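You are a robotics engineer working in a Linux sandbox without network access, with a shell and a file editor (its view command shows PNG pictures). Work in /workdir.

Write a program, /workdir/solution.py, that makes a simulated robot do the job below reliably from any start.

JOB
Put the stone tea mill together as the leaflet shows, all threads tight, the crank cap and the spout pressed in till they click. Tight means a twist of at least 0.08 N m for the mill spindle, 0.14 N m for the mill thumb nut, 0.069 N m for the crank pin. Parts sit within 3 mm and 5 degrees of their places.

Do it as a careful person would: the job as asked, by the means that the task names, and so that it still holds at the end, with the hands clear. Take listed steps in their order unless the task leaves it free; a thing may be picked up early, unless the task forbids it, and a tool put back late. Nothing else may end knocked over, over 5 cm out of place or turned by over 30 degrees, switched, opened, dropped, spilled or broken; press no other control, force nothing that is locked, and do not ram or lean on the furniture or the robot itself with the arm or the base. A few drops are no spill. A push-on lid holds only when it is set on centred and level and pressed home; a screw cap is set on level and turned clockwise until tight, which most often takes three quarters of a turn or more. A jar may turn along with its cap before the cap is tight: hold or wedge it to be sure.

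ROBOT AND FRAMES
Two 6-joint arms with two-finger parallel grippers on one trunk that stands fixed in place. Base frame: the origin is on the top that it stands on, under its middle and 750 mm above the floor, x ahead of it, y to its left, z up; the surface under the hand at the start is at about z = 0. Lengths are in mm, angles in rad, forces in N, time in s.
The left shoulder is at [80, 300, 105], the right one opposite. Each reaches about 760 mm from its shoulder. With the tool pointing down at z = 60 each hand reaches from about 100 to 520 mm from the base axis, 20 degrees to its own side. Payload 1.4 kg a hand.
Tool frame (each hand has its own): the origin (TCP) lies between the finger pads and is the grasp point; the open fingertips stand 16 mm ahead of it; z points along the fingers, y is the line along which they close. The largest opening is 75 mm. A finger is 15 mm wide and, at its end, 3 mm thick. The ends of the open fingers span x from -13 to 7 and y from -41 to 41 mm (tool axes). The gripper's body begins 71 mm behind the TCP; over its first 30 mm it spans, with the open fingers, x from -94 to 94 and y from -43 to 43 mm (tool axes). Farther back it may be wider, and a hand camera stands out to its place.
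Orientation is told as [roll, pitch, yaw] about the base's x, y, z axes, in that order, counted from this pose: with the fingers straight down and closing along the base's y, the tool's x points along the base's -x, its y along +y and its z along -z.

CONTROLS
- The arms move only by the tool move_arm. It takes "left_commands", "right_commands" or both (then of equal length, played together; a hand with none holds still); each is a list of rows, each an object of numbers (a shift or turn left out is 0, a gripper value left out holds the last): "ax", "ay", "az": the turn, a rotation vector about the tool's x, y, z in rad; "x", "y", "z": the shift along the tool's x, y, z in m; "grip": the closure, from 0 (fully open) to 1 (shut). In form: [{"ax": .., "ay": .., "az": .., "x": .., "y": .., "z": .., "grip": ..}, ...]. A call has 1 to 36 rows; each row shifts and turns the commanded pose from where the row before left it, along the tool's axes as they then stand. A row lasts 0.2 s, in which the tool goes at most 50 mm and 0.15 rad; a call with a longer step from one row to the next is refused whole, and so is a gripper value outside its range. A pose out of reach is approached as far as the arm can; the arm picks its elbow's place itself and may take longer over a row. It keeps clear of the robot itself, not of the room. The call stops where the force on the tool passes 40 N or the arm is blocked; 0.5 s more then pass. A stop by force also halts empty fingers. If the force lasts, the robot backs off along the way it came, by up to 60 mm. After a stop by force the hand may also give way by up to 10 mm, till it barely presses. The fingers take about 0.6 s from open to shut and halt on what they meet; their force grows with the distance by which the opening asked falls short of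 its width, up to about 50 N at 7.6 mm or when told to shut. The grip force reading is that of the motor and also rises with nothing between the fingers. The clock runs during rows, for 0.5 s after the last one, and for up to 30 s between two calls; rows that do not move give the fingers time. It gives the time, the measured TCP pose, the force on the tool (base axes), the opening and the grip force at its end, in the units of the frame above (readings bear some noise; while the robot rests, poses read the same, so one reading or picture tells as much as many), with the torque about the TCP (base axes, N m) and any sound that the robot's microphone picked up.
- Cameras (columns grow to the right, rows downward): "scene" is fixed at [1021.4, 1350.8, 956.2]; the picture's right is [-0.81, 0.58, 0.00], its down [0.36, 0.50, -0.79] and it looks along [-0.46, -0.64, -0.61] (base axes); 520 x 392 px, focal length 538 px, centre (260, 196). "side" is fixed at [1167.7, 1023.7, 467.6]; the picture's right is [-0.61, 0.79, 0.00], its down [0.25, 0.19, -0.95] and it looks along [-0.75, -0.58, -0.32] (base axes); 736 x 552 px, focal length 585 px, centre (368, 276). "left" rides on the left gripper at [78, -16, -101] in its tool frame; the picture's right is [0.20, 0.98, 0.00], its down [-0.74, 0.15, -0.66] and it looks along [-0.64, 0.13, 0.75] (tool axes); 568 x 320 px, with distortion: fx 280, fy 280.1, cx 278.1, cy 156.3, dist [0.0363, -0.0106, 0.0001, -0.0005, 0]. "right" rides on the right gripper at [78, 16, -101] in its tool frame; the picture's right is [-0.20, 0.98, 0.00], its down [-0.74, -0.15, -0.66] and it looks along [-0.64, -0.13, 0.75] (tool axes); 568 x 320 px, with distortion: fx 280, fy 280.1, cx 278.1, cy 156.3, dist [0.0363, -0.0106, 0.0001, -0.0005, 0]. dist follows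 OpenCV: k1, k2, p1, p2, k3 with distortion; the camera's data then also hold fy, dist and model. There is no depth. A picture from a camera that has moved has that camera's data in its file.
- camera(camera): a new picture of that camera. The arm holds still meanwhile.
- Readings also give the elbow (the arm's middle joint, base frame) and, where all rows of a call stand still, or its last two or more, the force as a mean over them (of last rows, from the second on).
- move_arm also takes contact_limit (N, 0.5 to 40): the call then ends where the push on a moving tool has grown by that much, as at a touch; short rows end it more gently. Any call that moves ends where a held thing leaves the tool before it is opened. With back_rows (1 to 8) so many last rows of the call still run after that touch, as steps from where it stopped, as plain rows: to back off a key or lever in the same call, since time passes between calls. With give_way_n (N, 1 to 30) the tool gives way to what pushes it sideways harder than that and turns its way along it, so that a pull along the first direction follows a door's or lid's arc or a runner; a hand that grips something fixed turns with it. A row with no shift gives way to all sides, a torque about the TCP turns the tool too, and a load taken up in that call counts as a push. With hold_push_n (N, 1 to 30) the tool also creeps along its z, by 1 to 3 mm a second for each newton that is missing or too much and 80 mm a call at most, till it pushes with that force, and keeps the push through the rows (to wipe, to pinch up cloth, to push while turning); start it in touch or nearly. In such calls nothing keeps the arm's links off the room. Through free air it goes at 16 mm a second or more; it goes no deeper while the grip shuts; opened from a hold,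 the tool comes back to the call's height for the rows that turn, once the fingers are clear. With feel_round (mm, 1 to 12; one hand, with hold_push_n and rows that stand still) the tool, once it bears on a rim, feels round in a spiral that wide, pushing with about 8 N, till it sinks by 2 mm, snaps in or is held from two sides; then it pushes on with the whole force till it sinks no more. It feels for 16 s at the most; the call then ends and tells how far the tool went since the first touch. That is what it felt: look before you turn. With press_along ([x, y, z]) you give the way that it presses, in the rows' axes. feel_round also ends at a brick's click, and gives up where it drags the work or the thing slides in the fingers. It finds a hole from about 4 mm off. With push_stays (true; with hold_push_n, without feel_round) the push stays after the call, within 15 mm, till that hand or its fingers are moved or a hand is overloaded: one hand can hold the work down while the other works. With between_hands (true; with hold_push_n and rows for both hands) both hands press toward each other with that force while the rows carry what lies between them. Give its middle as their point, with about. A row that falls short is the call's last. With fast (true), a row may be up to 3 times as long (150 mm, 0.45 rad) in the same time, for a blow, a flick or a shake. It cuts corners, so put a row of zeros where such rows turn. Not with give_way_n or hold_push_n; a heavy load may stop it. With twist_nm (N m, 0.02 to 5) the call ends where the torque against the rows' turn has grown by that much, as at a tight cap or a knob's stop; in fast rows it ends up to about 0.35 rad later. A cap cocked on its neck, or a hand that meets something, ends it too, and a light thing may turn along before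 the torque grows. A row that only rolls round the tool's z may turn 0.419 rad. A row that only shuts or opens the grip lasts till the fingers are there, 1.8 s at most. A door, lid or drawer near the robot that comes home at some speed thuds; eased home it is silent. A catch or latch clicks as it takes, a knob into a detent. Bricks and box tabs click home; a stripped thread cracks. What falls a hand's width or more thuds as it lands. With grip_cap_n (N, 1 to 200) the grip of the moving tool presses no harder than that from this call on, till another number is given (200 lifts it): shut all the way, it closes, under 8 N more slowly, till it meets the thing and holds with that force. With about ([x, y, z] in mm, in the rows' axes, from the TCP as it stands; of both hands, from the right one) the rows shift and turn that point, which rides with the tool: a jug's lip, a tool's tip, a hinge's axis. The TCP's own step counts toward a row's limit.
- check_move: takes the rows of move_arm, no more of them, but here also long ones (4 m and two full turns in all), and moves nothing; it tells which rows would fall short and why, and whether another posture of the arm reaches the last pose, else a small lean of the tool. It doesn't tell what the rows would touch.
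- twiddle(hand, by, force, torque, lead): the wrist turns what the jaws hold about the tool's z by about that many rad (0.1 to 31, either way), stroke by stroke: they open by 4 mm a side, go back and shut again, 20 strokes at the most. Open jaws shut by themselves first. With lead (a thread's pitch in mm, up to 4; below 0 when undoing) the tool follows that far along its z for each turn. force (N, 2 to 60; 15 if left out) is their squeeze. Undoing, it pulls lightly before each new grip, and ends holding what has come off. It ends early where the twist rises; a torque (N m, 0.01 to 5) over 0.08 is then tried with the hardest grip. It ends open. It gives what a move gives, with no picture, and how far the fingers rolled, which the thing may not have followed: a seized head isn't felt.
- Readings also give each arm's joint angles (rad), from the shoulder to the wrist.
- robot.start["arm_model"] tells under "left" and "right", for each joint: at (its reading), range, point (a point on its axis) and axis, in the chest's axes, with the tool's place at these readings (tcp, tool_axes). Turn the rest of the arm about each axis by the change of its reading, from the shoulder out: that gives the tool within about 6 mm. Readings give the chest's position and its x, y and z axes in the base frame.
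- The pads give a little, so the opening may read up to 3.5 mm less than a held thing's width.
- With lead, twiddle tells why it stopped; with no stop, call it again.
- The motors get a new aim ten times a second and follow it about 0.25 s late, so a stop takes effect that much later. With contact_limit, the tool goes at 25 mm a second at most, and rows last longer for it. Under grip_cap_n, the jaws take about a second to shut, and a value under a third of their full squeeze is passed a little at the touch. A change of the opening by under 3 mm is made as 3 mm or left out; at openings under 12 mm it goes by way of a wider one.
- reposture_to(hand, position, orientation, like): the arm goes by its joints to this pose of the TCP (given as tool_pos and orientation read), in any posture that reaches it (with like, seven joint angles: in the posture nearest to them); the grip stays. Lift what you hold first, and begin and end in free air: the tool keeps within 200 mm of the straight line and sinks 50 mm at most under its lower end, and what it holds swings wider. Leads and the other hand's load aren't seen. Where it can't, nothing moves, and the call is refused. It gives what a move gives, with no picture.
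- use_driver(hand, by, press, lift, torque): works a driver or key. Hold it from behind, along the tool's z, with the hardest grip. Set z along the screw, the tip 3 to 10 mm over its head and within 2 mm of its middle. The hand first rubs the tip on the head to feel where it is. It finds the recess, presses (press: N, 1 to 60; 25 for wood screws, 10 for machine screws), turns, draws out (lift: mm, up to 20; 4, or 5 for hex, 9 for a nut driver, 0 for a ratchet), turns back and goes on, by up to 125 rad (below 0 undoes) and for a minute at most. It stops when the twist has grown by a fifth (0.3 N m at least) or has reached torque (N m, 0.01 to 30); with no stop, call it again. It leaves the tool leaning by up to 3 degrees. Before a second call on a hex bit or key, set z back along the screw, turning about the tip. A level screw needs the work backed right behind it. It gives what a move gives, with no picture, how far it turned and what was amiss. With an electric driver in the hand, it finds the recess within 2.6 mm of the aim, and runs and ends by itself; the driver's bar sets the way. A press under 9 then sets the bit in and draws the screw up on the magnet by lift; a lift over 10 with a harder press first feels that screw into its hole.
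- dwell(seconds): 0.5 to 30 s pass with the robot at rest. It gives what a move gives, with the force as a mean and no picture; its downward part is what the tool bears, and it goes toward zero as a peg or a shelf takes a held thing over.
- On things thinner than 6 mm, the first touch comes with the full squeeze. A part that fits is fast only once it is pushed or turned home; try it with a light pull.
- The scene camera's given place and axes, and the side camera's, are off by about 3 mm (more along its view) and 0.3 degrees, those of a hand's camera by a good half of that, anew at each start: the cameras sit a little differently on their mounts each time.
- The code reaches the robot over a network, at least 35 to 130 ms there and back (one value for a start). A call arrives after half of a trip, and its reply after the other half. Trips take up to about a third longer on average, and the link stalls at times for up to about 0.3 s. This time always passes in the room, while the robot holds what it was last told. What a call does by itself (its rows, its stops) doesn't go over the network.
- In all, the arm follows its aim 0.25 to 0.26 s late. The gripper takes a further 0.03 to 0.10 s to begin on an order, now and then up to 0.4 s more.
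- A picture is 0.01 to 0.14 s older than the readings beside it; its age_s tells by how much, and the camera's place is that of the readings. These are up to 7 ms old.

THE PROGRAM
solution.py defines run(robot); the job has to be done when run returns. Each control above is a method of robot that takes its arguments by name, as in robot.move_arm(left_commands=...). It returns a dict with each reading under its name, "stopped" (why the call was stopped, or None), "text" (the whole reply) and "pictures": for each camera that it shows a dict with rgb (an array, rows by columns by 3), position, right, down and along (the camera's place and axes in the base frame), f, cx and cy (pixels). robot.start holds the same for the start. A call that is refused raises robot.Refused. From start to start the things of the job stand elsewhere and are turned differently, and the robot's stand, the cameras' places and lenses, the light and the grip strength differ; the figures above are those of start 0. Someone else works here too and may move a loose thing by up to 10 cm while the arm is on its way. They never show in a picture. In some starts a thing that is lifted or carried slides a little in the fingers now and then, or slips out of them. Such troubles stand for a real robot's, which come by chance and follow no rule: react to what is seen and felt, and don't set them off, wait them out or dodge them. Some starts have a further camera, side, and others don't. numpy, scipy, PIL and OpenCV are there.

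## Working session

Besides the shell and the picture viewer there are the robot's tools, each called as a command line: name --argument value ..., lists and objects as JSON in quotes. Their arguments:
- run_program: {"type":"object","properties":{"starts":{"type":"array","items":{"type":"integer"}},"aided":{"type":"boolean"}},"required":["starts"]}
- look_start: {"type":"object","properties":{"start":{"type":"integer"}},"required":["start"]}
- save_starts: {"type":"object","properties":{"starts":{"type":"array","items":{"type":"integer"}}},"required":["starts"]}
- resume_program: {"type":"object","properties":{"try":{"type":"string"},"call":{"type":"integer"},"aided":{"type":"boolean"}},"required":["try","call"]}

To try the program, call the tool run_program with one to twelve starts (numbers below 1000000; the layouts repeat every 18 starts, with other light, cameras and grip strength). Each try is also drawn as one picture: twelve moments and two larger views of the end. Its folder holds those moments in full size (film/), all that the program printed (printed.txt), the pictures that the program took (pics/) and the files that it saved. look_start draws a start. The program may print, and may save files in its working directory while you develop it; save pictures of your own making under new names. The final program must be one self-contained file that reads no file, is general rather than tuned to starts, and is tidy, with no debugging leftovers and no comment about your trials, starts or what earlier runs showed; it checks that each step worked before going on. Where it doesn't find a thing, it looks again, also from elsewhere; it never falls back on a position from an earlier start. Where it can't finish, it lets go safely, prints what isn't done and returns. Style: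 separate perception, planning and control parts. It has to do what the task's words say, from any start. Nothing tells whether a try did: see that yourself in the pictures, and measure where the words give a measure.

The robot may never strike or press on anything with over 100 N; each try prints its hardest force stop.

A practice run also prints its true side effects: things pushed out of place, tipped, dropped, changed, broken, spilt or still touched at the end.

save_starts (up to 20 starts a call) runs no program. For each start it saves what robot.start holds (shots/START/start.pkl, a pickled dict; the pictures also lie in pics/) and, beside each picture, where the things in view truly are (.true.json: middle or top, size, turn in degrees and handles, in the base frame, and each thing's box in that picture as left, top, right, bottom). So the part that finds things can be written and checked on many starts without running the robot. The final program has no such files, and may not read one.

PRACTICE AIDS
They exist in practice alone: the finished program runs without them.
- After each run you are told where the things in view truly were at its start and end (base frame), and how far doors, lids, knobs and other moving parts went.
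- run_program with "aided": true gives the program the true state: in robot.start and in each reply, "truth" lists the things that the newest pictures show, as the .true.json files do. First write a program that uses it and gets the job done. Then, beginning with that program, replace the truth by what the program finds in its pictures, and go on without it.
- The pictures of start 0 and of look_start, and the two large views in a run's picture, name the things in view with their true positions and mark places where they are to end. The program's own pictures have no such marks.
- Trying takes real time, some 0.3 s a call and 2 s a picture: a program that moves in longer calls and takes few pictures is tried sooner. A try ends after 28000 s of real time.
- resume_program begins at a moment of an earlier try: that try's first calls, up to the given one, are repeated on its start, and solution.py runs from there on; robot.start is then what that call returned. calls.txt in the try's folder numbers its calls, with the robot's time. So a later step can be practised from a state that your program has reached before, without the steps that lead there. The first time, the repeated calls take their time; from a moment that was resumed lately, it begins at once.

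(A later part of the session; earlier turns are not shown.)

```bash
cd /workdir; mkdir -p keep/030; for n in 0009 0058 0271 1111 0006 0021 0003 1094 0044; do cp runs/030_start99/d/$n.pkl keep/030/s99_$n.pkl; done; for s in runs/030_start*; do cp $s/log.txt keep/030/$(basename $s).log; done; sed -n 1,140p src/30_perception.py; cat dev/dv.py; grep -n "PATCHES\b" -A22 src/20_models.py | sed -n 1,60p
```

```text
# ======================================================================================================
# Perception
# ======================================================================================================

class Filter:
    """One Gaussian over all that is uncertain: the arms' errors, the cameras' mounts, the things' poses."""

    def __init__(self):
        self.mean, self.cov = np.zeros(0), np.zeros((0, 0))

    def add(self, sigmas):
        block = slice(len(self.mean), len(self.mean) + len(sigmas))
        self.mean, self.cov = np.pad(self.mean, (0, len(sigmas))), np.pad(self.cov, (0, len(sigmas)))
        self.renew(block, sigmas)
        return block

    def renew(self, block, sigmas, rows=None):
        """Start a block anew, as the given combination of the present errors plus noise."""
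        rows = np.zeros((len(sigmas), len(self.mean))) if rows is None else rows
        shared = rows @ self.cov
        self.mean[block] = 0
        self.cov[block, :], self.cov[:, block] = shared, shared.T
        self.cov[block, block] = shared @ rows.T + np.diag(np.square(sigmas))

    def loosen(self, block, sigmas, keep=1.0):
        """Let a block fade by the factor keep and take on noise."""
        keep = np.broadcast_to(keep, len(sigmas))
        self.mean[block] *= keep
        self.cov[block, :] *= keep[:, None]
        self.cov[:, block] *= keep
        self.cov[block, block] += np.diag(np.square(sigmas))


def spread(across, along, tilt, yaw):
    """The sigmas of a pose's six errors."""
    return np.array([across, across, along, tilt, tilt, yaw], float)


class Frame:
    """Something with an uncertain pose, which rides on its parent (None: the table)."""

    def __init__(self, estimate):
        self.estimate, self.block = estimate, estimate.add(np.zeros(6))
        self.parent, self.nominal = None, None

    @property
    def local(self):
        return self.nominal @ nudge(self.estimate.mean[self.block])

    @property
    def pose(self):
        return self.local if self.parent is None else self.parent.pose @ self.local

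    def slopes(self):
        """How the pose moves with each entry of the filter, as twists about the base's origin."""
        rows = np.zeros((6, len(self.estimate.mean))) if self.parent is None else self.parent.slopes()
        rows[:, self.block] += adjoint(self.pose)
        return rows

    def put(self, parent, local, sigmas):
        self.parent, self.nominal = parent, rigid(local)
        self.estimate.renew(self.block, sigmas)

    def hand_to(self, parent, sigmas):
        """Ride on another parent from now on, keeping what is known."""
        here, rows = self.pose, self.slopes() - (0 if parent is None else parent.slopes())
        self.parent, self.nominal = parent, rigid(here if parent is None else inverse(parent.pose) @ here)
        self.estimate.renew(self.block, sigmas, adjoint(inverse(here)) @ rows)

    def loosen(self, sigmas, about=None, twist=None):
        """Allow for a chance move, and make a guessed one, along the own axes or those of a frame given in
        the parent's."""
        about = np.eye(4) if about is None else inverse(self.local) @ about
        root = adjoint(about) * sigmas
        self.estimate.cov[self.block, self.block] += root @ root.T
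        if twist is not None:
            self.nominal = rigid(self.local @ about @ nudge(twist) @ inverse(about))
            self.estimate.mean[self.block] = 0

    def rides_on(self, other):
        """Whether it rides on another frame, or on any of a class of them."""
        return (other in (self.parent, type(self.parent))
                or isinstance(self.parent, Frame) and self.parent.rides_on(other))


class Thing(Frame):
    """A rigid thing. One that is lost keeps its last pose, as an obstacle, until it is found again. Its haunts
    are the places on other things that are made for it, as pairs of a thing and a pose on it. Its rests are the
    ways in which it can lie on the origin, the upright one first. Its anchor is where a hand or a peg last had it."""

    LOST, SIGHTED, SURE = range(3)

    def __init__(self, estimate, name, shape):
        super().__init__(estimate)
        self.name, self.shape, self.trust = name, shape, Thing.LOST
        self.anchor, self.haunts = None, []
        self.corners = np.vstack([solid.corners for solid in shape])
        self.middle, self.size = ball_round(self.corners)
        self.outline = self.corners[ConvexHull(self.corners).vertices]
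        self.rests = [np.eye(4)] + [laid(self.corners, np.array(fall) * DEG) for fall in FALLS.get(name, ())]

    @property
    def known(self):
        return self.nominal is not None and (not isinstance(self.parent, Thing) or self.parent.known)

    @property
    def lost(self):
        return self.trust == Thing.LOST or isinstance(self.parent, Thing) and self.parent.lost

    def rest_near(self, axes):
        return max(self.rests, key=lambda rest: rest[2, :3] @ axes[2, :3])

    @property
    def rest(self):
        return self.rest_near(self.pose)

    @property
    def fallen(self):
        return self.rest is not self.rests[0]

    @property
    def astray(self):
        """Whether it may lie in any way, having left a hand or a peg."""
        return self.anchor is not None and self.name in FALLS

    @property
    def adrift(self):
        """Whether it is astray and lies neither in a hand nor in a place that is made for it."""
        haunts = [host.pose @ local for host, local in self.haunts if host.known and not self.fallen]
        return self.astray and not self.rides_on(Tool) and all(separation(self.pose, one)[0] > 10 for one in haunts)

    def put(self, parent, local, sigmas):
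        if isinstance(self.parent, Tool):
            self.anchor = self.pose[:3, 3]
        super().put(parent, local, sigmas)

    def nearness(self, places):
        """How plausible (0 to 1) each place is for it, seeing where its anchor is."""
        return 1 if self.anchor is None else 1 / (1 + (((places - self.anchor)[..., :2] / 250) ** 2).sum(-1) ** 2)

"""dev helpers around lib"""
import sys,pickle,glob,json,time,re,os
from dataclasses import replace
from lib import *
np.set_printoptions(precision=2,suppress=True,linewidth=170)
def nat(s): return [int(t) if t.isdigit() else t for t in re.split(r'(\d+)',s)]
HEIGHT={'mill base':110,'peg board':20,'mill spindle':59.3,'brass sleeve':40,'runner stone':46,'mill thumb nut':17,'crank pin':65,'crank grip':44,'crank cap':16,'copper hopper':50,'hopper lid':33,'powder bowl':34,'powder sieve':18,'bamboo spout':18,'paper cup':146,'other paper cup':146,'leaflet':265}
def true_pose(t):
    T=upright(*t['centre'],np.radians(t['yaw']))@shift(z=-HEIGHT[t['name']]/2)
    return T@shift({'mill base':-40,'runner stone':22.5}.get(t['name'],0))
def shot_truth(k):
    T={}
    for f in glob.glob(f'/workdir/shots/{k}/pics/*.true.json'):
        for t in json.load(open(f))['things']:
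            if t['name']=='paper cup' and 'paper cup' in T and T['paper cup']['centre']!=t['centre']: T['other paper cup']=t
            else: T[t['name']]=t
    if 'leaflet' not in T and k in LEAF: T['leaflet']=dict(name='leaflet',centre=[*LEAF[k][:2],133],yaw=LEAF[k][2])
    return T
LEAF={0:(-59,641,89),3:(-22,643,89),4:(-96,640,90),5:(-107,679,89),6:(-106,712,89),7:(704,-436,-91),9:(-96,640,90),14:(42,628,94)}
def seed(scene,truth,sig=1.0,noise=0,rng=None):
    for n,t in truth.items():
        if n in SHAPES and n not in PEGS:
            T=true_pose(t); T[2,3]=0
            if noise: T[:2,3]+=rng.normal(0,noise,2)
            scene[n].put(None,T,spread(max(sig,noise),.3,.002,.015 if n in('mill base','peg board','runner stone','bamboo spout','leaflet') else 0)); scene[n].trust=2
    for n,p in PEGS.items(): scene[n].put(scene['peg board'],shift(*p),spread(.4,.1,.005,0))
def overlay(scene,view,things=None,scale=2,label='',gamma=.8,crop=None):
    things=[t for t in scene.things.values() if t.known] if things is None else things
    im=cv2.resize((255*(view.rgb[:,:,::-1]/255.)**gamma).astype(np.uint8),None,fx=scale,fy=scale,interpolation=cv2.INTER_CUBIC)
    for t,e in scene.edges(view,things).items():
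        if len(e)==0: continue
        m,c=e.measure(view,.45)
        for u,ok in zip(e.pixels,(c>0)&(np.abs(m)<.9)):
            cv2.circle(im,tuple(np.round(((u+.5)*scale-.5)*16).astype(int).tolist()),13,(0,255,0) if ok else (0,0,255),-1,cv2.LINE_AA,4)
    if crop: im=im[int(crop[1]*scale):int(crop[3]*scale),int(crop[0]*scale):int(crop[2]*scale)].copy()
    cv2.putText(im,label,(4,16),0,.5,(0,255,255),1); return im
def tile(ims,cols):
    h=max(i.shape[0] for i in ims);w=max(i.shape[1] for i in ims)
    ims=[cv2.copyMakeBorder(i,0,h-i.shape[0],0,w-i.shape[1],0) for i in ims]
    while len(ims)%cols: ims.append(np.zeros_like(ims[0]))
    return np.vstack([np.hstack(ims[i:i+cols]) for i in range(0,len(ims),cols)])
class Fake:
    def __init__(s,k): s.start=pickle.load(open(f'/workdir/shots/{k}/start.pkl','rb'))
    def camera(s,camera): return {'pictures':{camera:s.pic}}
def short(sh): return ' '.join('%s=%.2f'%(t.name.split()[-1],v) for t,v in sh.items())
def dpose(A,B):
    D=inverse(A)@B; return np.r_[D[:3,3],turn_vector(D[:3,:3])/DEG]
def reshape(t):
    n=Thing(Filter(),t.name,SHAPES.get(t.name.rstrip(' 0123456789'),t.shape)); t.shape,t.corners,t.middle,t.size=n.shape,n.corners,n.middle,n.size
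def upgrade(sc):
    for n in SHAPES:
        if n not in sc.things:
            sc.things[n]=Thing(sc.estimate,n,SHAPES[n])
            if n=='crank': sc[n].put(sc['runner stone'],np.eye(4),np.zeros(6))
    for t in sc.things.values(): reshape(t)
def dump(run,n):
    sc,cam,hand,rgb,focal,centre,lens=pickle.load(open(f'/workdir/runs/{run}/d/{n:04d}.pkl','rb'))
    return sc,View(dict(rgb=rgb,f=focal[0],fy=focal[1],cx=centre[0]+.5,cy=centre[1]+.5,dist=lens),cam,hand)
def replay(s):
    """survey of run 013: job, truth and a generator of views"""
    st,rec,truth=pickle.load(open(f'/workdir/runs/013_start{s}/survey.pkl','rb'))
    r=Fake(s%18); r.start=st; job=Assembly(r)
    def views():
        for side,rep,p in rec:
            if side=='scene':
                cam=Frame(job.scene.estimate); cam.put(None,picture_pose(p),spread(3,5,.005,.005)); yield side,View(p,cam)
            else:
                a=job.arms[side=='right']; a.reply=rep; r.pic=p; yield side,a.view()
    return job,truth,views()
SURVEYS=(18,19,21,22,23,24,25,26,27,30,31,32)
83:PATCHES = {
84-    "leaflet": ((195, 203, 205), (0, -25, 130), 110), "mill base": ((205, 178, 135), (105, 0, 17), 55),
85-    "peg board": ((205, 178, 135), (0, 0, 10), 60), "runner stone": ((172, 182, 192), (0, 0, 36), 48),
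86-    "paper cup": ((160, 168, 165), (0, 0, 100), 38), "copper hopper": ((72, 35, 14), (0, 0, 33), 25),
87-    "hopper lid": ((170, 123, 109), (0, 0, 14), 25), "powder bowl": ((165, 176, 177), (0, 0, 25), 24),
88-    "powder sieve": ((150, 164, 176), (0, 0, 13), 24), SPOUT: ((160, 153, 110), (0, 0, 10), 11),
89-    "mill spindle": ((148, 128, 98), (0, 0, 25), 7), "brass sleeve": ((155, 115, 55), (0, 0, 22), 10),
90-    "mill thumb nut": ((215, 196, 116), (0, 0, 12), 10), "crank pin": ((157, 140, 113), (0, 0, 28), 7),
91-    "crank grip": ((115, 78, 60), (0, 0, 24), 11), "crank cap": ((70, 72, 75), (0, 0, 9), 8)}
92-CORES = {"runner stone": ((170, 156, 97), 19)}
93:SHAPES["other paper cup"], PATCHES["other paper cup"] = SHAPES["paper cup"], PATCHES["paper cup"]
94-
95-BYSTANDERS = ("leaflet", "paper cup", "other paper cup")
96-TURNED = ("leaflet", "mill base", "peg board", "runner stone", SPOUT)
97-# The ways in which parts can lie once they have fallen, as turns in degrees.
98-FALLS = {"mill spindle": [(0, 90, 0)], "brass sleeve": [(0, 90, 0)], "mill thumb nut": [(0, 90, 0), (0, 180, 0)],
99-         "crank pin": [(0, 94, 0)], "crank grip": [(0, 90, 0)], "crank cap": [(0, 90, 0), (0, 180, 0)],
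100-         "copper hopper": [(0, 82, 0)], SPOUT: [(90, 0, 0), (-90, 0, 0), (180, 0, 0)]}
101-# How these parts take the light: the matt colour, that of the highlights, the share in which they mirror what is
102-# round them, and how much their tops bulge.
103-FINISHES = {
104-    "mill spindle": ((0, 0, 0), (200, 205, 215), (0.9, 0.88, 0.87), 0),
105-    "crank pin": ((0, 0, 0), (200, 205, 215), (0.9, 0.88, 0.87), 0),
106-    "brass sleeve": ((0, 0, 0), (220, 235, 160), (0.9, 0.62, 0.2), 0),
107-    "mill thumb nut": ((0, 0, 0), (280, 290, 200), (0.9, 0.62, 0.2), 0.4),
108-    "crank grip": ((190, 105, 78), (15, 20, 30), (0, 0, 0), 0),
109-    "crank cap": ((30, 30, 34), (48, 56, 65), (0.15, 0.15, 0.15), 0.4),
110-    "copper hopper": ((0, 0, 0), (280, 250, 170), (0.95, 0.44, 0.21), 0),
111-    SPOUT: ((300, 260, 145), (20, 25, 30), (0, 0, 0), 0)}
112-PEGS = {"brass sleeve": (34, 68, 10), "crank grip": (34, 0, 10), "crank cap": (34, -68, 10),
113-        "mill spindle": (-34, 68, 10), "crank pin": (-34, 0, 10), "mill thumb nut": (-34, -68, 10)}
114-
115-# A finger's sections from the tip back, in the tool's frame: z, the span in x, the thickness.
```

```bash
cd /workdir; cat dev/ev3.py; sed -n 140,579p src/30_perception.py
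```

```text
"""all drop events: per view the true place (or None if hidden)"""
from ev2 import *
import events as EV
def dump(run,n):
    sc,cam,hand,rgb,focal,centre,lens=pickle.load(open(f'/workdir/keep/{run}/d/{n:04d}.pkl','rb'))
    v=View(dict(rgb=rgb,f=focal[0],fy=focal[1],cx=centre[0]+.5,cy=centre[1]+.5,dist=lens),cam,hand); renew(sc); return sc,v
def build():
    out=[]
    for e in EV.events():
        if e['p'] is None: continue
        part=e['name'].split()[-1]
        if e['name'] not in FALLS: continue
        rows=[]
        for n in e['scans'][:40]:
            if not os.path.exists(f"/workdir/keep/{e['run']}/d/{n:04d}.pkl"): continue
            sc,v=dump(e['run'],n); C=v.camera.pose; x,y,yaw=TRUE_MILL[int(e['run'].split('start')[1])%18]
            if not v.hand: continue
            q=np.array(e['p'],float)+(carry(sc['mill base'].pose,(40,0,0))-(x,y,0))*(1,1,0); sc[e['name']].trust=0
            vis=v.covers(C,q[None],15)[0] and sc.open_to(C[:3,3],q[None]+(0,0,3),tolerance=8)[0]; d=np.linalg.norm(q-C[:3,3])
            rows.append((n,q,d,bool(vis)))
        good=[r for r in rows if r[3] and r[2]<600]; bad=[r for r in rows if not r[3]]
        for r in good[:4]+bad[:1]: out.append((f"{part}{e['run'][9:]}@{e['lo']}",e['run'],e['name'],*r))
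    return out
P='/workdir/keep/ev3.pkl'
if not os.path.exists(P): pickle.dump(build(),open(P,'wb'))
ROWS=pickle.load(open(P,'rb'))
def setup(row):
    key,run,name,n,q,d,vis=row; sc,v=dump(run,n); t=sc[name]; t.trust=0
    sc.observe(v,[x for x in sc.in_view(v) if x.trust==2 and not x.rides_on(Tool)],.5)
    if t.anchor is None: t.anchor=q
    return sc,v,finder(sc,v),t
def off(v,p,q):
    eye=v.camera.pose[:3,3]; return np.linalg.norm(np.cross(p-q,unit(q-eye)),axis=-1)

    def turns(self, rest):
        """Whether its turn about the vertical matters when it lies in this way."""
        return self.name in TURNED or abs(rest[2, 2]) < 0.5

    def stir(self, across, along=0.0, yaw=0.0, swing=0.0):
        """Allow for a chance move on what it lies on, after a guessed swing about the vertical."""
        level = shift(*carry(self.local @ inverse(self.rest), (0, 0, 0)))
        self.loosen(spread(across, along, 0, yaw * self.turns(self.rest)), level, np.r_[[0] * 5, swing])

    def lay(self, frame, across, yaw):
        """Take it to lie at about this pose, by itself."""
        self.put(None, frame, spread(0.3, 0.3, 0.002, 0))
        self.stir(across, 0, yaw)

    def settle(self):
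        """Take it to have come to rest on the table, below where it is."""
        if self.name not in TURNED:
            self.loosen(np.zeros(6), twist=np.r_[[0] * 5, np.arctan2(*-self.pose[2, 1::-1])])
        ground = self.pose @ inverse(self.rest)
        self.lay(upright(*ground[:2, 3], 0, yaw_of(ground)) @ self.rest, 2.5 + 10 * tilt_of(ground), 0.03)

    def distance(self, points):
        """How far each point lies outside the thing."""
        local = carry(inverse(self.pose), points)
        return np.min([solid.distance(local) for solid in self.shape], 0)


class Tool:
    """Where a hand truly is: its reading, put right by the joints' offsets, sag and play, and the stand."""

    PLAY = np.array([0.002, 0.0015, 0.0015, 0.0015, 0.002, 0.003])
    parent = None

    def __init__(self, estimate, kinematics, reading):
        self.estimate, self.kinematics = estimate, kinematics
        self.stand = estimate.add(spread(5, 5, 0.008, 0.008))
        self.joints = estimate.add([0.03] * 6 + [0.02] * 3 + [0.006] * 3)
        self.play = estimate.add(self.PLAY)
        self.reading, self.angles = reading, kinematics.solve(reading)[0]
        self.load = 0.0

    def read(self, reading):
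        angles = self.kinematics.solve(reading)[0]
        keep = 0.95 * np.exp(-np.abs(angles - self.angles) / 0.04)
        self.estimate.loosen(self.play, self.PLAY * np.sqrt(1 - keep ** 2), keep)
        self.reading, self.angles = reading, angles

    def _layout(self, angles):
        """The joints' twists, and how each joint's error follows from the filter's entries."""
        tool, points, axes = self.kinematics.forward(angles)
        levers = np.cross(tool[:3, 3] - points, -UP)
        sag = np.diag((levers * axes).sum(1) / 400)[:, 1:4]
        return tool, np.c_[np.cross(points, axes), axes].T, np.c_[np.eye(6), sag, sag * self.load / 6]

    def _error(self, angles):
        tool, _, mix = self._layout(angles)
        mean = self.estimate.mean
        bent = self.kinematics.forward(angles + mix @ mean[self.joints] + mean[self.play])[0]
        base = shift(*self.kinematics.base)
        return base @ nudge(mean[self.stand]) @ inverse(base) @ bent @ inverse(tool)

    @property
    def pose(self):
        return self._error(self.angles) @ self.reading

    def slopes(self):
        _, twists, mix = self._layout(self.angles)
        rows = np.zeros((6, len(self.estimate.mean)))
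        rows[:, self.stand] = adjoint(shift(*self.kinematics.base))
        rows[:, self.joints], rows[:, self.play] = twists @ mix, twists
        return rows

    def angles_for(self, true_poses):
        """The true joint angles for many poses, and by how much their readings stay within the ranges."""
        mean, base = self.estimate.mean, shift(*self.kinematics.base)
        angles, stretch = self.kinematics.solve(base @ nudge(-mean[self.stand]) @ inverse(base) @ true_poses)
        readings = angles - mean[self.joints][:6] - np.r_[0, 0.7 * mean[self.joints][6:9], 0, 0]
        return angles, np.minimum(stretch, self.kinematics.margin(readings))

    def reading_for(self, true_pose, rounds=3):
        """What the readings will be when the hand is truly at this pose."""
        reading = true_pose
        for _ in range(rounds):
            reading = inverse(self._error(self.kinematics.solve(reading)[0])) @ true_pose
        return reading


def picture_pose(picture):
    axes = np.array([picture["right"], picture["down"], picture["along"]], float).T
    return pose(Rotation.from_matrix(axes).as_matrix(), picture["position"])


class View:
    """A picture with its lens, the camera's frame and the hand in front of it, if any."""

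    def __init__(self, picture, camera, hand=None):
        self.rgb = picture["rgb"]
        self.image = cv2.GaussianBlur(self.rgb.astype(np.float32), (0, 0), 0.7)
        self.size = np.array(self.rgb.shape[1::-1])
        self.focal = np.array([picture["f"], picture.get("fy", picture["f"])], float)
        self.centre = np.array([picture["cx"], picture["cy"]]) - 0.5
        self.lens = np.array(picture.get("dist", np.zeros(5)), float)
        self.camera, self.hand = camera, hand
        self._gradients = {}

    @cached_property
    def clear(self):
        """Which pixels the hand leaves free."""
        pixels = np.mgrid[2:self.size[1]:4, 2:self.size[0]:4][::-1]
        hidden = np.zeros(pixels.shape[1:], np.uint8)
        if self.hand:
            mount = self.camera.local
            rays = self.rays(pixels.reshape(2, -1).T) @ mount[:3, :3].T
            hidden[:] = np.isfinite(cast([(self.hand, np.eye(4))], mount[:3, 3], rays)[0]).reshape(hidden.shape)
        return cv2.resize(cv2.dilate(hidden, np.ones((3, 3))), tuple(self.size), interpolation=cv2.INTER_NEAREST) == 0

    def pixels(self, camera, points):
        """Where points of the room show, with the camera at this pose."""
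        return self.project((points - camera[:3, 3]) @ camera[:3, :3])

    def covers(self, camera, points, margin=3):
        """Which points of the room lie in the picture and not behind the hand."""
        pixels = self.pixels(camera, points)
        x, y = np.moveaxis(pixels.clip(0, self.size - 1).astype(int), -1, 0)
        return ((points - camera[:3, 3]) @ camera[:3, 2] > 50) & self.inside(pixels, margin) & self.clear[y, x]

    def sharpness(self, camera, points):
        """How many pixels a level millimetre spans at each point, with the camera at this pose; 0 where unseen."""
        rays = points - camera[:3, 3]
        length = np.linalg.norm(rays, axis=1)
        steepness = np.maximum(-rays[:, 2] / length - 0.3, 0) / 0.7
        return self.focal[0] / length * np.sqrt(steepness) * self.covers(camera, points, 22)

    def gradients(self, level):
        """The colour gradients along x and y of the picture halved so many times."""
        if level not in self._gradients:
            image = self.image
            for _ in range(level):
                image = cv2.pyrDown(image)
            self._gradients[level] = [cv2.Sobel(image, cv2.CV_32F, *order, scale=1 / 8) for order in ((1, 0), (0, 1))]
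        return self._gradients[level]

    def project(self, points):
        """The pixels of points given in the camera's frame."""
        x, y = np.moveaxis(points[..., :2] / np.maximum(points[..., 2:], 1.0), -1, 0)
        k1, k2, p1, p2, k3 = self.lens
        r2 = np.minimum(x * x + y * y, 2.5)
        gain = 1 + r2 * (k1 + r2 * (k2 + r2 * k3))
        bent = x * gain + 2 * p1 * x * y + p2 * (r2 + 2 * x * x), y * gain + p1 * (r2 + 2 * y * y) + 2 * p2 * x * y
        return np.stack(bent, -1) * self.focal + self.centre

    def rays(self, pixels):
        """The directions of pixels in the camera's frame."""
        matrix = np.array([[self.focal[0], 0, self.centre[0]], [0, self.focal[1], self.centre[1]], [0, 0, 1]])
        flat = cv2.undistortPoints(np.array(pixels, float).reshape(-1, 1, 2), matrix, self.lens)[:, 0]
        return np.c_[flat, np.ones(len(flat))]

    def inside(self, pixels, margin=3):
        return ((pixels > margin) & (pixels < self.size - 1 - margin)).all(-1)

    def read(self, pixels):
        """The colours at a 2-D array of pixels."""
        pixels = pixels.astype(np.float32)
        return cv2.remap(self.image, pixels[..., 0], pixels[..., 1], cv2.INTER_LINEAR,
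                         borderMode=cv2.BORDER_REPLICATE)


def cast(bodies, eye, rays):
    """For each ray: how far it gets among the (shape, pose) bodies, the colour it meets and the body's number."""
    reach, owner = np.full(len(rays), np.inf), np.full(len(rays), -1)
    colour, squares = np.tile(np.array(TABLE, float), (len(rays), 1)), (rays ** 2).sum(1)
    for number, (shape, frame) in enumerate(bodies):
        local_eye, local_rays = carry(inverse(frame), eye), rays @ frame[:3, :3]
        for solid in shape:
            apart = solid.middle - local_eye
            near = np.flatnonzero(apart @ apart - (local_rays @ apart) ** 2 / squares < solid.size ** 2)
            if len(near):
                t, faces = solid.hit(local_eye, local_rays[near])
                nearer = t < reach[near]
                near = near[nearer]
                reach[near], colour[near], owner[near] = t[nearer], solid.colours[faces[nearer]], number
    return reach, colour, owner


class Edges:
    """The points at which a shape should show edges in a view, and the step in colour expected at each."""

    def __init__(self, view, camera, shape, frame, bodies, mask=None, spacing=5.0):
        """bodies holds all that stands in the view, the shape too; mask is a body that only hides."""
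        eye, to_camera = camera[:3, 3], inverse(camera)
        step = spacing * max(np.linalg.norm(frame[:3, 3] - eye), 100) / view.focal[0]
        step = min(step, max(step / 2, max(solid.size for solid in shape) / 10))
        local_eye = carry(inverse(frame), eye)
        curves = [(*curve, solid.shiny) for solid in shape for curve in solid.curves(local_eye, step)]
        counts = [len(curve[0]) for curve in curves]
        points = carry(frame, np.vstack([curve[0] for curve in curves]))
        seen = carry(to_camera, points)
        pixels = view.project(seen)
        index = np.flatnonzero((seen[:, 2] > 20) & view.inside(pixels))
        points, pixels = points[index], pixels[index]
        tangents = np.vstack([curve[1] for curve in curves])[index] @ frame[:3, :3].T

        rays = points - eye
        length = np.linalg.norm(rays, axis=1, keepdims=True)
        across = unit(np.cross(rays, tangents))
        aside = across * 1.2 * length / view.focal[0]
        bodies = bodies + ([mask] if mask else [])
        reach, colour, owner = cast(bodies, eye, np.vstack([rays, rays + aside, rays - aside]))
        reach, colour, owner = reach.reshape(3, -1), np.sqrt(colour).reshape(3, -1, 3), owner.reshape(3, -1)
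        change = colour[1] - colour[2]
        good = (reach[0] > 1 - 2 / length[:, 0]) & (np.linalg.norm(change, axis=1) > 1)
        if mask:
            good &= (owner != len(bodies) - 1).all(0)

        normals = unit(view.project(carry(to_camera, points + 0.5 * tangents)) - pixels) @ [[0, 1], [-1, 0]]
        scale = ((view.project(carry(to_camera, points + 0.1 * across)) - pixels) * normals).sum(1)[:, None] / 0.1
        pull = across * np.abs(scale)
        self.points, self.pixels, self.normals = points[good], pixels[good], (normals * np.sign(scale))[good]
        self.slopes = np.c_[pull, np.cross(points, pull)][good]
        self.change = unit(change)[good]
        self.curve = np.repeat(np.arange(len(curves)), counts)[index][good]
        shiny = np.repeat([curve[2] for curve in curves], counts)[index]
        self.doubt = np.maximum(0.5 * shiny, 0.25 * (owner[1] != owner[2]))[good]

    def __len__(self):
        return len(self.pixels)

    def measure(self, view, sigma, offset=(0, 0)):
        """How far along its normal each edge truly lies, and how clearly it shows (0 to 1)."""
        half = np.ceil(min(2.5 * sigma + 1, 10))
        steps = np.arange(-half - 1, half + 1.01, 0.5)
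        line = (self.pixels + offset)[:, None] + steps[:, None] * self.normals[:, None]
        along = (self.normals @ [[0, 1], [-1, 0]])[:, None]
        colours = sum(view.read(line + a * along) for a in (-1.2, 0, 1.2)) / 3
        change = colours[:, 2:] - colours[:, :-2]
        agreed, size = np.einsum("nmc,nc->nm", change, self.change), np.linalg.norm(change, axis=2)
        strength = np.maximum(np.where(agreed > 0, (agreed + size) / 2, 0), size * self.doubt[:, None])
        before, middle, after = strength[:, :-2], strength[:, 1:-1], strength[:, 2:]
        peaks = np.where((middle > before) & (middle >= after) & (middle > 3), middle, 0)
        places = steps[2:-2] + 0.25 * (before - after) / np.minimum(before - 2 * middle + after, -1e-6) * (peaks > 0)
        best = np.arange(len(self)), (np.tanh(peaks / 25) / (1 + (places / (2 * sigma)) ** 2)).argmax(1)
        return places[best], np.tanh(peaks[best] / 15)

    def matched(self, view):
        """Which edges show where they are drawn."""
        misses, clarity = self.measure(view, 0.45)
        return (clarity > 0) & (np.abs(misses) < 0.9)

    def hold(self, matched, moves):
        """The share of matched edges among those that tell against a move, for the mix of moves (columns of
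        twists) for which it is least. A mere line or a ring says nothing of a slide or a turn along itself."""
        slopes = self.slopes @ moves / np.linalg.norm(self.slopes[:, :3], axis=1, keepdims=True)
        whole = slopes.T @ slopes + 0.5 * np.eye(slopes.shape[1])
        return np.linalg.eigvals(np.linalg.solve(whole, slopes[matched].T @ slopes[matched])).real.min()

    def information(self, misses, weights):
        """The normal equations for the shape's twist; each curve may lie a little off as a whole."""
        weighted = self.slopes * weights[:, None]
        matrix, vector = weighted.T @ self.slopes, weighted.T @ misses
        for curve in np.unique(self.curve):
            own = self.curve == curve
            total, slope = weights[own].sum() + 1 / 0.25 ** 2, weighted[own].sum(0)
            matrix -= np.outer(slope, slope) / total
            vector -= slope * (weights[own] @ misses[own]) / total
        return matrix, vector

    def scores(self, view, radius, most=120, level=0):
        """How well the edges match the (halved) picture at each shift of up to radius of its pixels."""
        gradients = view.gradients(level)
        total = np.zeros((2 * radius + 1, 2 * radius + 1), np.float32)
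        chosen = np.linspace(0, len(self) - 1, min(most, len(self))).astype(int)
        for i in chosen:
            low = np.round(self.pixels[i] / 2 ** level).astype(int) - radius
            (x0, y0), (x1, y1) = np.maximum(low, 0), np.minimum(low + 2 * radius + 1, gradients[0].shape[1::-1])
            gx, gy = (g[y0:y1, x0:x1] @ self.change[i].astype(np.float32) for g in gradients)
            nx, ny = self.normals[i].tolist()
            across = nx * gx + ny * gy
            strength = np.maximum(across, -self.doubt[i] * across) - np.abs(ny * gx - nx * gy)
            total[y0 - low[1]:y1 - low[1], x0 - low[0]:x1 - low[0]] += np.tanh(np.maximum(strength, 0) / 8)
        return total / len(chosen)


class Scene:
    """The things on the table, and their fitting to pictures."""

    FLOOR = spread(0.1, 0.1, 0.002, 0.002)

    def __init__(self):
        self.estimate = Filter()
        self.things = {name: Thing(self.estimate, name, shape) for name, shape in SHAPES.items()}
        self["crank"].put(self["runner stone"], np.eye(4), np.zeros(6))
        for name, place in PEGS.items():
            self[name].haunts.append((self["peg board"], shift(*place)))
            self[name].put(*self[name].haunts[0], spread(0.4, 0.1, 0.005, 0))
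        for name in ("crank", *PEGS):
            self[name].trust = Thing.SURE

    def __getitem__(self, name):
        return self.things[name]

    @property
    def known(self):
        return [thing for thing in self.things.values() if thing.known]

    @property
    def found(self):
        return [thing for thing in self.things.values() if not thing.lost]

    def family(self, thing):
        """A thing and all that rides on it."""
        return [thing] + [other for other in self.things.values() if other.rides_on(thing) and other.trust]

    def forget_unsure(self):
        """Stop making room for bystanders that no picture has borne out."""
        for name in BYSTANDERS:
            if self[name].trust < Thing.SURE:
                self[name].nominal, self[name].trust = None, Thing.LOST

    @property
    def state(self):
        frames = [(thing, thing.parent, thing.nominal, thing.trust) for thing in self.things.values()]
        return self.estimate.mean.copy(), self.estimate.cov.copy(), frames

    @state.setter
    def state(self, state):
        self.estimate.mean, self.estimate.cov = state[0].copy(), state[1].copy()
        for thing, *values in state[2]:
            thing.parent, thing.nominal, thing.trust = values

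    def in_view(self, view):
        to_camera, things = inverse(view.camera.pose), []
        slopes = view.size / 2 / view.focal
        for thing in self.found:
            seen = carry(to_camera @ thing.pose, thing.middle)
            if np.all(np.abs(seen[:2]) - slopes * seen[2] < thing.size * np.hypot(1, slopes)):
                things.append(thing)
        return things

    def open_to(self, eye, points, but=(), tolerance=25):
        """Which points no thing hides from the eye."""
        rays = points - eye
        reach = cast([(thing.shape, thing.pose) for thing in self.found if thing not in but], eye, rays)[0]
        return reach > 1 - tolerance / np.linalg.norm(rays, axis=1)

    def ground(self, places):
        """The height of what lies at each place, and which thing that is (None: the table)."""
        eye, things = 1e5 * UP, [thing for thing in self.found if not thing.rides_on(Tool)]
        reach, _, owner = cast([(thing.shape, thing.pose) for thing in things], eye, places * (1, 1, 0) - eye)
        return eye[2] * (1 - np.minimum(reach, 1)), [(things + [None])[number] for number in owner]

    def edges(self, view, things, spacing=5.0):
        camera = view.camera.pose
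        bodies = {thing: (thing.shape, thing.pose) for thing in self.in_view(view) + things}
        mask = view.hand and (view.hand, view.camera.parent.pose)
        return {thing: Edges(view, camera, *bodies[thing], list(bodies.values()), mask, spacing) for thing in things}

    def observe(self, view, things, least=0.4, near=False):
        """Fit things to a picture. Return the share of matched edges of those that showed enough of them;
        the estimate takes in only the things whose share is at least as asked. near: they lie within a few
        pixels of where they are drawn."""
        estimate, shares = self.estimate, {}
        prior = estimate.mean.copy()
        edges = {thing: e for thing, e in self.edges(view, things).items() if len(e) >= 12}
        starts = {thing: (np.zeros(2), 2.5) if near else self._first_guess(view, thing, e)
                  for thing, e in edges.items()}
        while edges:
            cov, found = self._fit(view, edges, starts, prior)
            shares.update(found)
            worst = min(found, key=found.get)
            if found[worst] >= least:
                estimate.cov = cov
                break
            estimate.mean = prior.copy()
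            del edges[worst]
        return shares

    def choose(self, view, things, guesses, least):
        """Fit things as they are, and unless that fits well also after each guess at how they moved. A fit's
        share is lessened by its guess's handicap and by how unlikely a shift it took. Keep the best fit if its
        share is at least as asked, and return that share; 1 if the picture doesn't show them."""
        before = best = self.state
        top, block = 0.0, things[0].block
        for handicap, guess in [(0, None), *guesses]:
            if top + handicap < 0.9:
                if guess:
                    guess()
                mean, cov, _ = self.state
                share = np.mean(list(self.observe(view, things, 0).values()) or [0 if guess else 1])
                moved = (self.estimate.mean - mean)[block]
                share -= handicap + 0.02 * np.clip(moved @ np.linalg.pinv(cov[block, block], 1e-9) @ moved - 4, 0, 12)
                if share > top:
                    top, best = share, self.state
                self.state = before
        if top >= least:
            self.state = best
        return top

    def _first_guess(self, view, thing, edges):
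        """A thing's likely shift in the picture, and how many pixels its edges may be off from there."""
        slopes = edges.slopes @ (thing.slopes() - view.camera.slopes())
        sigma = np.sqrt(np.percentile(((slopes @ self.estimate.cov) * slopes).sum(1), 85))
        if sigma < 2:
            return np.zeros(2), max(sigma, 0.8)
        radius = int(min(3 * sigma, 70))
        scores = cv2.GaussianBlur(edges.scores(view, radius), (0, 0), 1.0 if sigma < 8 else 1.5)
        grid = np.mgrid[-radius:radius + 1, -radius:radius + 1]
        scores *= 1 - 0.02 * (grid ** 2).sum(0) / sigma ** 2
        best = np.unravel_index(scores.argmax(), scores.shape)
        return np.array(best[::-1], float) - radius, min(1 + sigma / 5, 3.0)

    def _fit(self, view, edges, starts, prior):
        """An iterated Kalman update. It moves the mean and returns the new covariance and the shares."""
        estimate, things = self.estimate, list(edges)
        rounds = 6 if max(sigma for _, sigma in starts.values()) > 1.5 else 4
        for step in range(rounds):
            edges = self.edges(view, things) if step else edges
            size, shares = 6 * len(things), {}
            matrix, floor, vector = np.zeros((size, size)), np.zeros((size, size)), np.zeros(size)
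            for number, thing in enumerate(things):
                offset, sigma = starts[thing]
                offset, sigma = offset * (step == 0), sigma * (0.45 / sigma) ** (step / (rounds - 1))
                if len(edges[thing]) < 6:
                    shares[thing] = 0.0
                    continue
                misses, clarity = edges[thing].measure(view, sigma, offset)
                weights = clarity / (sigma ** 2 + misses ** 2)
                own = slice(6 * number, 6 * number + 6)
                matrix[own, own], vector[own] = edges[thing].information(misses + edges[thing].normals @ offset,
                                                                         weights)
                root = adjoint(thing.pose) * self.FLOOR
                floor[own, own] = root @ root.T
                shares[thing] = float(np.mean((clarity > 0) & (np.abs(misses) < 0.9)))
            camera = view.camera.slopes()
            rows = np.vstack([thing.slopes() - camera for thing in things])
            shared = estimate.cov @ rows.T
            gain = shared @ np.linalg.inv(np.eye(size) + matrix @ (rows @ shared + floor))
            estimate.mean = prior + gain @ (vector + matrix @ rows @ (estimate.mean - prior))
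        cov = estimate.cov - gain @ matrix @ shared.T
        return (cov + cov.T) / 2, shares
```

```bash
cd /workdir; cat dev/ev2.py | head -40; grep -n "def tint" -A8 src/*.py; cat src/33_portraits.py; grep -n "SPOUT\b" src/20_models.py; sed -n 40,82p src/20_models.py
```

```text
"""finder evaluation on fallen parts: name -> run, part, calls, true centre"""
from rp import *
from multiprocessing import Pool
FULL={s.name.split()[-1]:s.name for s in STEPS}
CASES={'nut0':('029_start0','nut',82,310,(404,314,18)),'nut2':('029_start2','nut',97,112,(165,92,18)),'nut4a':('029_start4','nut',49,72,(402,378,18)),'nut5':('029_start5','nut',42,66,(401,338,18)),'nut8':('029_start8','nut',33,58,(218,89,18)),
'nut4':('029_start4','nut',83,323,(371,444,11)),
'cap0':('029_start0','cap',311,562,(417,366,12)),'cap3':('029_start3','cap',70,104,(395,330,18)),'cap4':('029_start4','cap',341,555,(640,566,10)),
'cap5':('029_start5','cap',99,356,(386,467,10)),'cap8':('029_start8','cap',126,243,(146,-23,8)),'cap9':('029_start9','cap',288,425,(338,435,10)),'cap11':('029_start11','cap',461,610,(200,-72,10)),'cap12':('029_start12','cap',164,284,(130,-152,10)),
'sleeve1':('029_start1','sleeve',168,332,(315,64,8)),'sleeve7':('029_start7','sleeve',421,466,(415,-172,11)),'sleeve13':('029_start13','sleeve',301,422,(271,-11,-1)),
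'grip7':('029_start7','grip',286,344,(306,131,9)),'grip13':('029_start13','grip',156,234,(285,-425,11)),
'pin1':('029_start1','pin',81,108,(229,142,17)),'pin5':('029_start5','pin',460,497,(299,312,17)),'pin12':('029_start12','pin',423,480,(243,13,23)),'pin7':('029_start7','pin',366,390,(284,-157,43)),
'spout1':('029_start1','spout',380,463,(328,-324,3)),'spout3':('029_start3','spout',375,631,(301,23,11))}
TRUE_MILL={0:(278,500,89),1:(315,-73,-93),2:(257,-131,-89),3:(279,495,89),4:(278,576,89),5:(281,568,94),7:(299,-403,-93),8:(296,-142,-92),9:(308,574,91),11:(304,-397,-89),12:(316,-195,-89),13:(256,-143,-89)}
def views(key,most=8):
    run,part,lo,hi,p=CASES[key]; out=[]
    for f in sorted(glob.glob(f'/workdir/runs/{run}/d/*.pkl')):
        n=int(f[-8:-4])
        if lo<=n<=hi:
            sc,v=dump(run,n); C=v.camera.pose; x,y,yaw=TRUE_MILL[int(run.split('start')[1])%18]
            q=np.array(p,float)+(carry(sc['mill base'].pose,(40,0,0))-(x,y,0))*(1,1,0)
            sc[FULL[part]].trust=0
            if v.hand and v.covers(C,q[None],15)[0] and sc.open_to(C[:3,3],q[None]+(0,0,5))[0]: out.append((np.linalg.norm(q-C[:3,3]),n,q))
    out.sort(key=lambda a:a[0]); near=[o for o in out if o[0]<300][:3]; far=[o for o in out if 300<=o[0]<560]
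    return near+far[::max(1,len(far)//(most-len(near)))][:most-len(near)]
def one(key):
    run,part,*_=CASES[key]; rows=[]; hits=0; vs=views(key)
    for d,n,q in vs:
        sc,v=dump(run,n); renew(sc); F=finder(sc,v); t=sc[FULL[part]]; t.trust=0; out=[]
        if t.anchor is None: t.anchor=q
        rank=[]
        for k,rest in enumerate(t.rests):
            pl=F._patches(v,t,rest); e=np.linalg.norm((pl-q)[:,:2],axis=1); rank.append(int(np.argmax(e<14)) if (e<14).any() else -1)
            for s,fr,c in F._matches(v,t,rest,None): out.append((s,k,np.linalg.norm((carry(fr,t.middle)-q)[:2]),bool(c)))
        good=max([o for o in out if o[2]<12],default=None); bad=max([o for o in out if o[2]>=12],default=None)
        win=good and (not bad or good[0]>bad[0]); hits+=bool(win)
        rows.append('   %d d%.0f ranks %s true %s false %s %s'%(n,d,rank,good and '%.2f r%d e%.0f%s'%(*good[:3],'!'*good[3]),bad and '%.2f r%d e%.0f%s'%(*bad[:3],'!'*bad[3]),'OK' if win else ''))
    return '%s %d/%d'%(key,hits,len(vs)),rows
if __name__=='__main__':
    keys=[k for k in CASES if any(re.fullmatch(a,k) for a in sys.argv[1:] if a!='-v')] or list(CASES)
    with Pool(2) as P:
src/33_portraits.py:1:def tint(colours):
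src/33_portraits.py-2-    """Redness, greenness and brightness, on a scale on which the exposure is a mere shift."""
src/33_portraits.py-3-    red, green, blue = np.moveaxis(np.log(np.asarray(colours, np.float32) + 10), -1, 0)
src/33_portraits.py-4-    return np.stack([red - blue, green - (red + blue) / 2, (red + green + blue) / 3], -1)
src/33_portraits.py-5-
src/33_portraits.py-6-
src/33_portraits.py-7-def blur(image, width):
src/33_portraits.py-8-    return cv2.GaussianBlur(np.asarray(image, np.float32), (0, 0), width)
src/33_portraits.py-9-
def tint(colours):
    """Redness, greenness and brightness, on a scale on which the exposure is a mere shift."""
    red, green, blue = np.moveaxis(np.log(np.asarray(colours, np.float32) + 10), -1, 0)
    return np.stack([red - blue, green - (red + blue) / 2, (red + green + blue) / 3], -1)


def blur(image, width):
    return cv2.GaussianBlur(np.asarray(image, np.float32), (0, 0), width)


def lighting(shape, frame, eye, rays, dome):
    """For each ray: whether it meets the shape, and how much diffuse light, mirrored sky and mirrored ground
    comes back along it."""
    eye, rays, up = carry(inverse(frame), eye), rays @ frame[:3, :3], frame[2, :3]
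    reach, lights = np.full(len(rays), np.inf), np.zeros((len(rays), 5))
    for solid in shape:
        t, faces = solid.hit(eye, rays)
        met = np.flatnonzero(t < reach)
        points = eye + t[met, None] * rays[met]
        normals = solid.normals(points, faces[met])
        normals = unit(normals + dome * (normals[:, 2:] > 0.9) * (points - solid.middle) / solid.size)
        rise = (rays[met] - 2 * (rays[met] * normals).sum(1)[:, None] * normals) @ up
        shares = np.c_[0.5 + 0.5 * normals @ up, np.maximum(rise, 0) ** 2, (0.1 - rise) / 0.5]
        shade = np.where(solid.hollow[faces[met]], 0.3, 1)[:, None]
        reach[met], lights[met] = t[met], np.c_[np.ones(len(met)), shade, shares.clip(0, 1)]
    return lights


def lies(thing, sweep=360):
    """The turns in which to try a loose part."""
    yaws = np.arange(0, sweep, 15 if thing.size > 20 else 22.5) * DEG
    return [turn(UP * yaw) @ rest[:3, :3] for rest in thing.rests for yaw in (yaws if thing.turns(rest) else [0])]


def climb(view, thing, place, axes):
    """Shift and turn a part by ever smaller steps till its portrait is most like the picture. It is taken to lie
    flat unless it clearly looks tilted."""
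    ways = np.kron(np.eye(3)[:3 if thing.name in TURNED else 2], [[1], [-1]])
    for step in np.array([16, 8, 4, 2]) * DEG:
        portraits = Portraits(view, thing, place, 3.5)
        score, place = portraits.match(axes)
        for way in [*ways, *ways]:
            other, middle = portraits.match(axes @ turn(step * way))
            if other > score + 0.002:
                score, place, axes = other, middle, axes @ turn(step * way)
    rest = thing.rest_near(axes)[:3, :3]
    flat = turn(UP * yaw_of(axes @ rest.T)) @ rest
    other, middle = portraits.match(flat)
    tilted = other < score - 0.05 and np.linalg.norm(turn_vector(flat.T @ axes)) > 20 * DEG
    return (score, place, axes) if tilted else (score, middle, flat)


class Portraits:
    """Compares a picture with how a loose part would look in it, highlights and all, near the line of sight
    to a place. Both are taken on a grid that faces the camera."""

    def __init__(self, view, thing, place, reach):
        """reach: by how many millimetres the part may lie off that line."""
        camera, self.thing = view.camera.pose, thing
        self.eye, self.place, step = camera[:3, 3], place, max(1.1, thing.size / 22)
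        along = unit(place - self.eye)
        right = unit(np.cross(camera[:3, 1], along))
        self.axes, self.reach = step * np.array([np.cross(along, right), right]), int(reach / step)
        half = int(thing.size / step) + 4 + self.reach
        grid = place + np.moveaxis(np.mgrid[-half:half + 1, -half:half + 1], 0, -1) @ self.axes
        self.inner = (slice(self.reach, 2 * half + 1 - self.reach),) * 2
        self.rays = unit(grid[self.inner] - self.eye)
        haze = 0.9 * np.linalg.norm(place - self.eye) / view.focal[0] / step
        self.softness = max(np.hypot(0.5, haze), 1.1)
        self.seen, self.covered = view.read(view.pixels(camera, grid)), view.covers(camera, grid)
        self.tints = tint(blur(self.seen, np.sqrt(self.softness ** 2 - haze ** 2)))
        self.slopes = [slope * self.covered[..., None] for slope in self._slopes(self.tints)]
        self.energy = sum((slope ** 2).sum(-1) for slope in self.slopes)

    @staticmethod
    def _slopes(tints):
        """The colour gradients along both axes, with the strong ones levelled."""
        slopes = [cv2.Sobel(tints, -1, *order) * np.float32((0.075, 0.125, 0.125)) for order in ((1, 0), (0, 1))]
        size = np.sqrt(sum((slope ** 2).sum(-1, keepdims=True) for slope in slopes) + 0.03 ** 2)
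        return [slope / size for slope in slopes]

    def _paint(self, axes):
        """The part, so turned: the share of each pixel that it fills, its own light and the share in which it
        mirrors the ground."""
        *colours, dome = FINISHES[self.thing.name]
        matte, gloss, mirror = np.array(colours, float)
        frame = pose(axes, self.place - axes @ self.thing.middle)
        lights = lighting(self.thing.shape, frame, self.eye, self.rays.reshape(-1, 3), dome)
        filled, shade, diffuse, sky, ground = np.split(lights.reshape(*self.rays.shape[:2], 5), 5, -1)
        return filled, shade * (diffuse * matte + sky * gloss + (1 - ground) * 130 * mirror), shade * ground * mirror

    def _scores(self, filled, lit, mirror, behind):
        """How like the picture (up to 1) a painted part is at each shift, in front of the given ground. What
        the bare ground explains as well, such as a board's edge, counts less."""
        tints = tint(blur(255 * np.tanh((lit + mirror * behind) / 255) + (1 - filled) * behind, self.softness))
        soft, slopes = blur(filled, self.softness), self._slopes(tints)
        weights, shares = np.minimum(8 * soft, 1), np.float32(filled / filled.sum())
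        shared = self._shared(slopes, weights)
        if np.ndim(behind) > 1:
            shared -= 0.45 * np.maximum(self._shared(self._slopes(tint(behind)), weights), 0)
        own = (np.maximum(sum((slope ** 2).sum(-1) for slope in slopes), 3.2 * soft * (1 - soft)) * weights).sum()
        misses = [cv2.matchTemplate(self.tints[..., k].copy(), shares, cv2.TM_CCORR) - (tints * shares)[..., k].sum()
                  for k in range(3)]
        return (2 * shared / (cv2.matchTemplate(self.energy, weights, cv2.TM_CCORR) + own)
                / (1 + ((np.stack(misses, -1) / (0.7, 0.3, 1.0)) ** 2).sum(-1)))

    def _shared(self, slopes, weights):
        return sum(cv2.matchTemplate(seen, slope * weights[..., None], cv2.TM_CCORR)
                   for seen, slope in zip(self.slopes, slopes))

    def _place(self, cell):
        return self.place + (np.array(cell) - self.reach) @ self.axes

    def sightings(self):
        """The likeliest places of the part, each with its score and turn."""
        turns, grounds = lies(self.thing, 180), np.percentile(self.seen[self.covered], (20, 80), axis=0)
        scores = np.array([np.max([self._scores(*layers, ground) for ground in grounds], 0)
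                           for layers in map(self._paint, turns)], np.float32)
        best = scores.max(0)
        peaks = np.argwhere((best == cv2.dilate(best, np.ones((11, 11)))) & (best > 0.35))
        return [(best[y, x], self._place((y, x)), turns[scores[:, y, x].argmax()]) for y, x in peaks]

    def match(self, axes):
        """The best score of the part, so turned, in front of what lies round the place, and where its middle
        is then."""
        (filled, lit, mirror), seen = self._paint(axes), self.seen[self.inner]
        outside = (blur(filled, 1.5) < 0.05) * self.covered[self.inner] + 1e-4
        behind = blur(seen * outside[..., None], 3) / blur(outside, 3)[..., None]
        gain = (filled * 255 * np.arctanh(seen / 260) - mirror * behind).sum() / (lit.sum() + 1)
        scores = self._scores(filled, np.clip(gain, 0.7, 2) * lit, mirror, behind)
        cells = np.indices(scores.shape)
        near = np.abs(cells.T - np.unravel_index(scores.argmax(), scores.shape)).max(-1).T < 2
        peak = np.maximum(scores - scores.max() + 0.08, 0) * near
        return scores.max(), self._place((cells * peak).sum((1, 2)) / peak.sum())
8:SPOUT = "bamboo spout"
73:    SPOUT: [spout_wall(1), spout_wall(-1), box((165, 150, 85), (-32.5, 32.5), (-8, 8), (0, 4.3), ((5, 6), (7, 4)))],
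88:    "powder sieve": ((150, 164, 176), (0, 0, 13), 24), SPOUT: ((160, 153, 110), (0, 0, 10), 11),
96:TURNED = ("leaflet", "mill base", "peg board", "runner stone", SPOUT)
100:         "copper hopper": [(0, 82, 0)], SPOUT: [(90, 0, 0), (-90, 0, 0), (180, 0, 0)]}
111:    SPOUT: ((300, 260, 145), (20, 25, 30), (0, 0, 0), 0)}
        Lathe(BRASS, [(21.3, 31.1), (21.3, 46), (16.65, 46), (16.65, 31.1), (11.3, 31.1), (11.3, 46), (8.2, 46),
                      (8.2, 0)], rings=[0, 1, 2, 5, 6], sides=[0],
              tints={0: (130, 110, 45), 2: (40, 30, 8), 3: (40, 30, 8), 4: (60, 48, 15), 6: (40, 30, 8)})],
    "crank": [
        box(WOOD, (-93, -47), (-11.7, 11.7), (8.7, 24),
            ((4, 5), (6, 7), (7, 4), (0, 1), (2, 3), (3, 0), (0, 4), (3, 7))),
        Lathe(STEEL, [(1.9, 24), (1.9, 35), (0, 35)], rings=[1], at=(-80.6, 0), tints={1: (235, 238, 245)},
              shiny=True)],
    "mill thumb nut": [
        Lathe(BRASS, [(8.7, 0), (8.7, 5.1), (13, 5.1), (13, 16.3), (11.1, 17), (0, 17)], rings=[0, 2, 3], sides=[0, 2],
              tints=dict(enumerate([(160, 100, 20)] * 3 + [(215, 175, 60)] * 2)), under=blind(4.2, 12, 8.7))],
    "crank pin": [
        Lathe(STEEL, [(9, 0), (9, 12.3), (5.9, 12.3), (5.9, 56.1), (3, 56.1), (3, 65.1), (0, 65.1)],
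              tints={0: (140, 115, 85), 2: (140, 115, 85), 4: (130, 115, 100)}, shiny=True, under=blind(2.2, 10, 9))],
    "crank grip": [
        Lathe(ROSEWOOD, [(11.8, 0), (11.8, 44), (6.4, 44), (6.4, 0)], rings=[0, 1, 2], tints={2: (35, 18, 15)},
              under=[(11.8, 0)])],
    "crank cap": [
        Lathe(BLACK, [(9.8, 0), (9.8, 10.6), (8.5, 13.6), (5.1, 15.4), (0, 16)], tints=dict.fromkeys(range(4), BLACK),
              under=blind(3.8, 8, 9.8))],
    "copper hopper": [
        Lathe(COPPER, [(25.4, 0), (25.4, 14.3), (30, 30.8), (30, 50), (26.6, 50), (22.6, 0)], rings=[0, 3, 4],
              tints={4: (55, 18, 6)}, under=[(25.4, 0)])],
    "hopper lid": [
        Lathe(CLAY, [(26, 0), (26, 7), (30, 7), (30, 12.5), (8, 14.4), (8, 21), (9.8, 21), (9.8, 31), (8.3, 33.2),
                     (0, 33.2)], rings=[2, 3, 4, 7, 8], sides=[2, 4, 6])],
    "powder bowl": [
        Lathe(CHINA, [(19.3, 0), (19.3, 8), (23.5, 9), (27.3, 15.5), (29, 23), (29, 34), (25.6, 34), (25, 18), (17, 9),
                      (0, 9)], rings=[0, 2, 3, 4, 5, 6], sides=[0, 2, 3, 4],
              tints={6: (130, 132, 125), 7: (140, 142, 135), 8: (150, 152, 145)})],
    "powder sieve": [
        Lathe(STEEL, [(24, 0), (24, 6), (29, 6), (29, 18), (26.1, 18), (26.1, 9), (21, 9), (21, 3), (0, 3)],
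              rings=[2, 3, 4], sides=[2], tints={0: (60, 60, 62), 2: (70, 68, 68), 4: (130, 133, 140)}, shiny=True)],
    SPOUT: [spout_wall(1), spout_wall(-1), box((165, 150, 85), (-32.5, 32.5), (-8, 8), (0, 4.3), ((5, 6), (7, 4)))],
    "paper cup": [Lathe(PAPER, [(30, 0), (46.2, 147.5), (45, 147.5), (28, 6), (0, 6)], rings=[0, 1],
                        tints={2: (165, 165, 158)})],
    "leaflet": [Hull(PAPER, [(x, y + back, z) for back in (0, 3) for x, y, z in
                             ((-210.5, -96.5, 4), (210.5, -96.5, 4), (210.5, 53, 266), (-210.5, 53, 266))],
                     ((0, 1), (1, 2), (2, 3), (3, 0)))],
}

# The patch by which a thing is spotted: its colour in the pictures, its middle and its radius.
# A core is a smaller patch of another colour within it.
```

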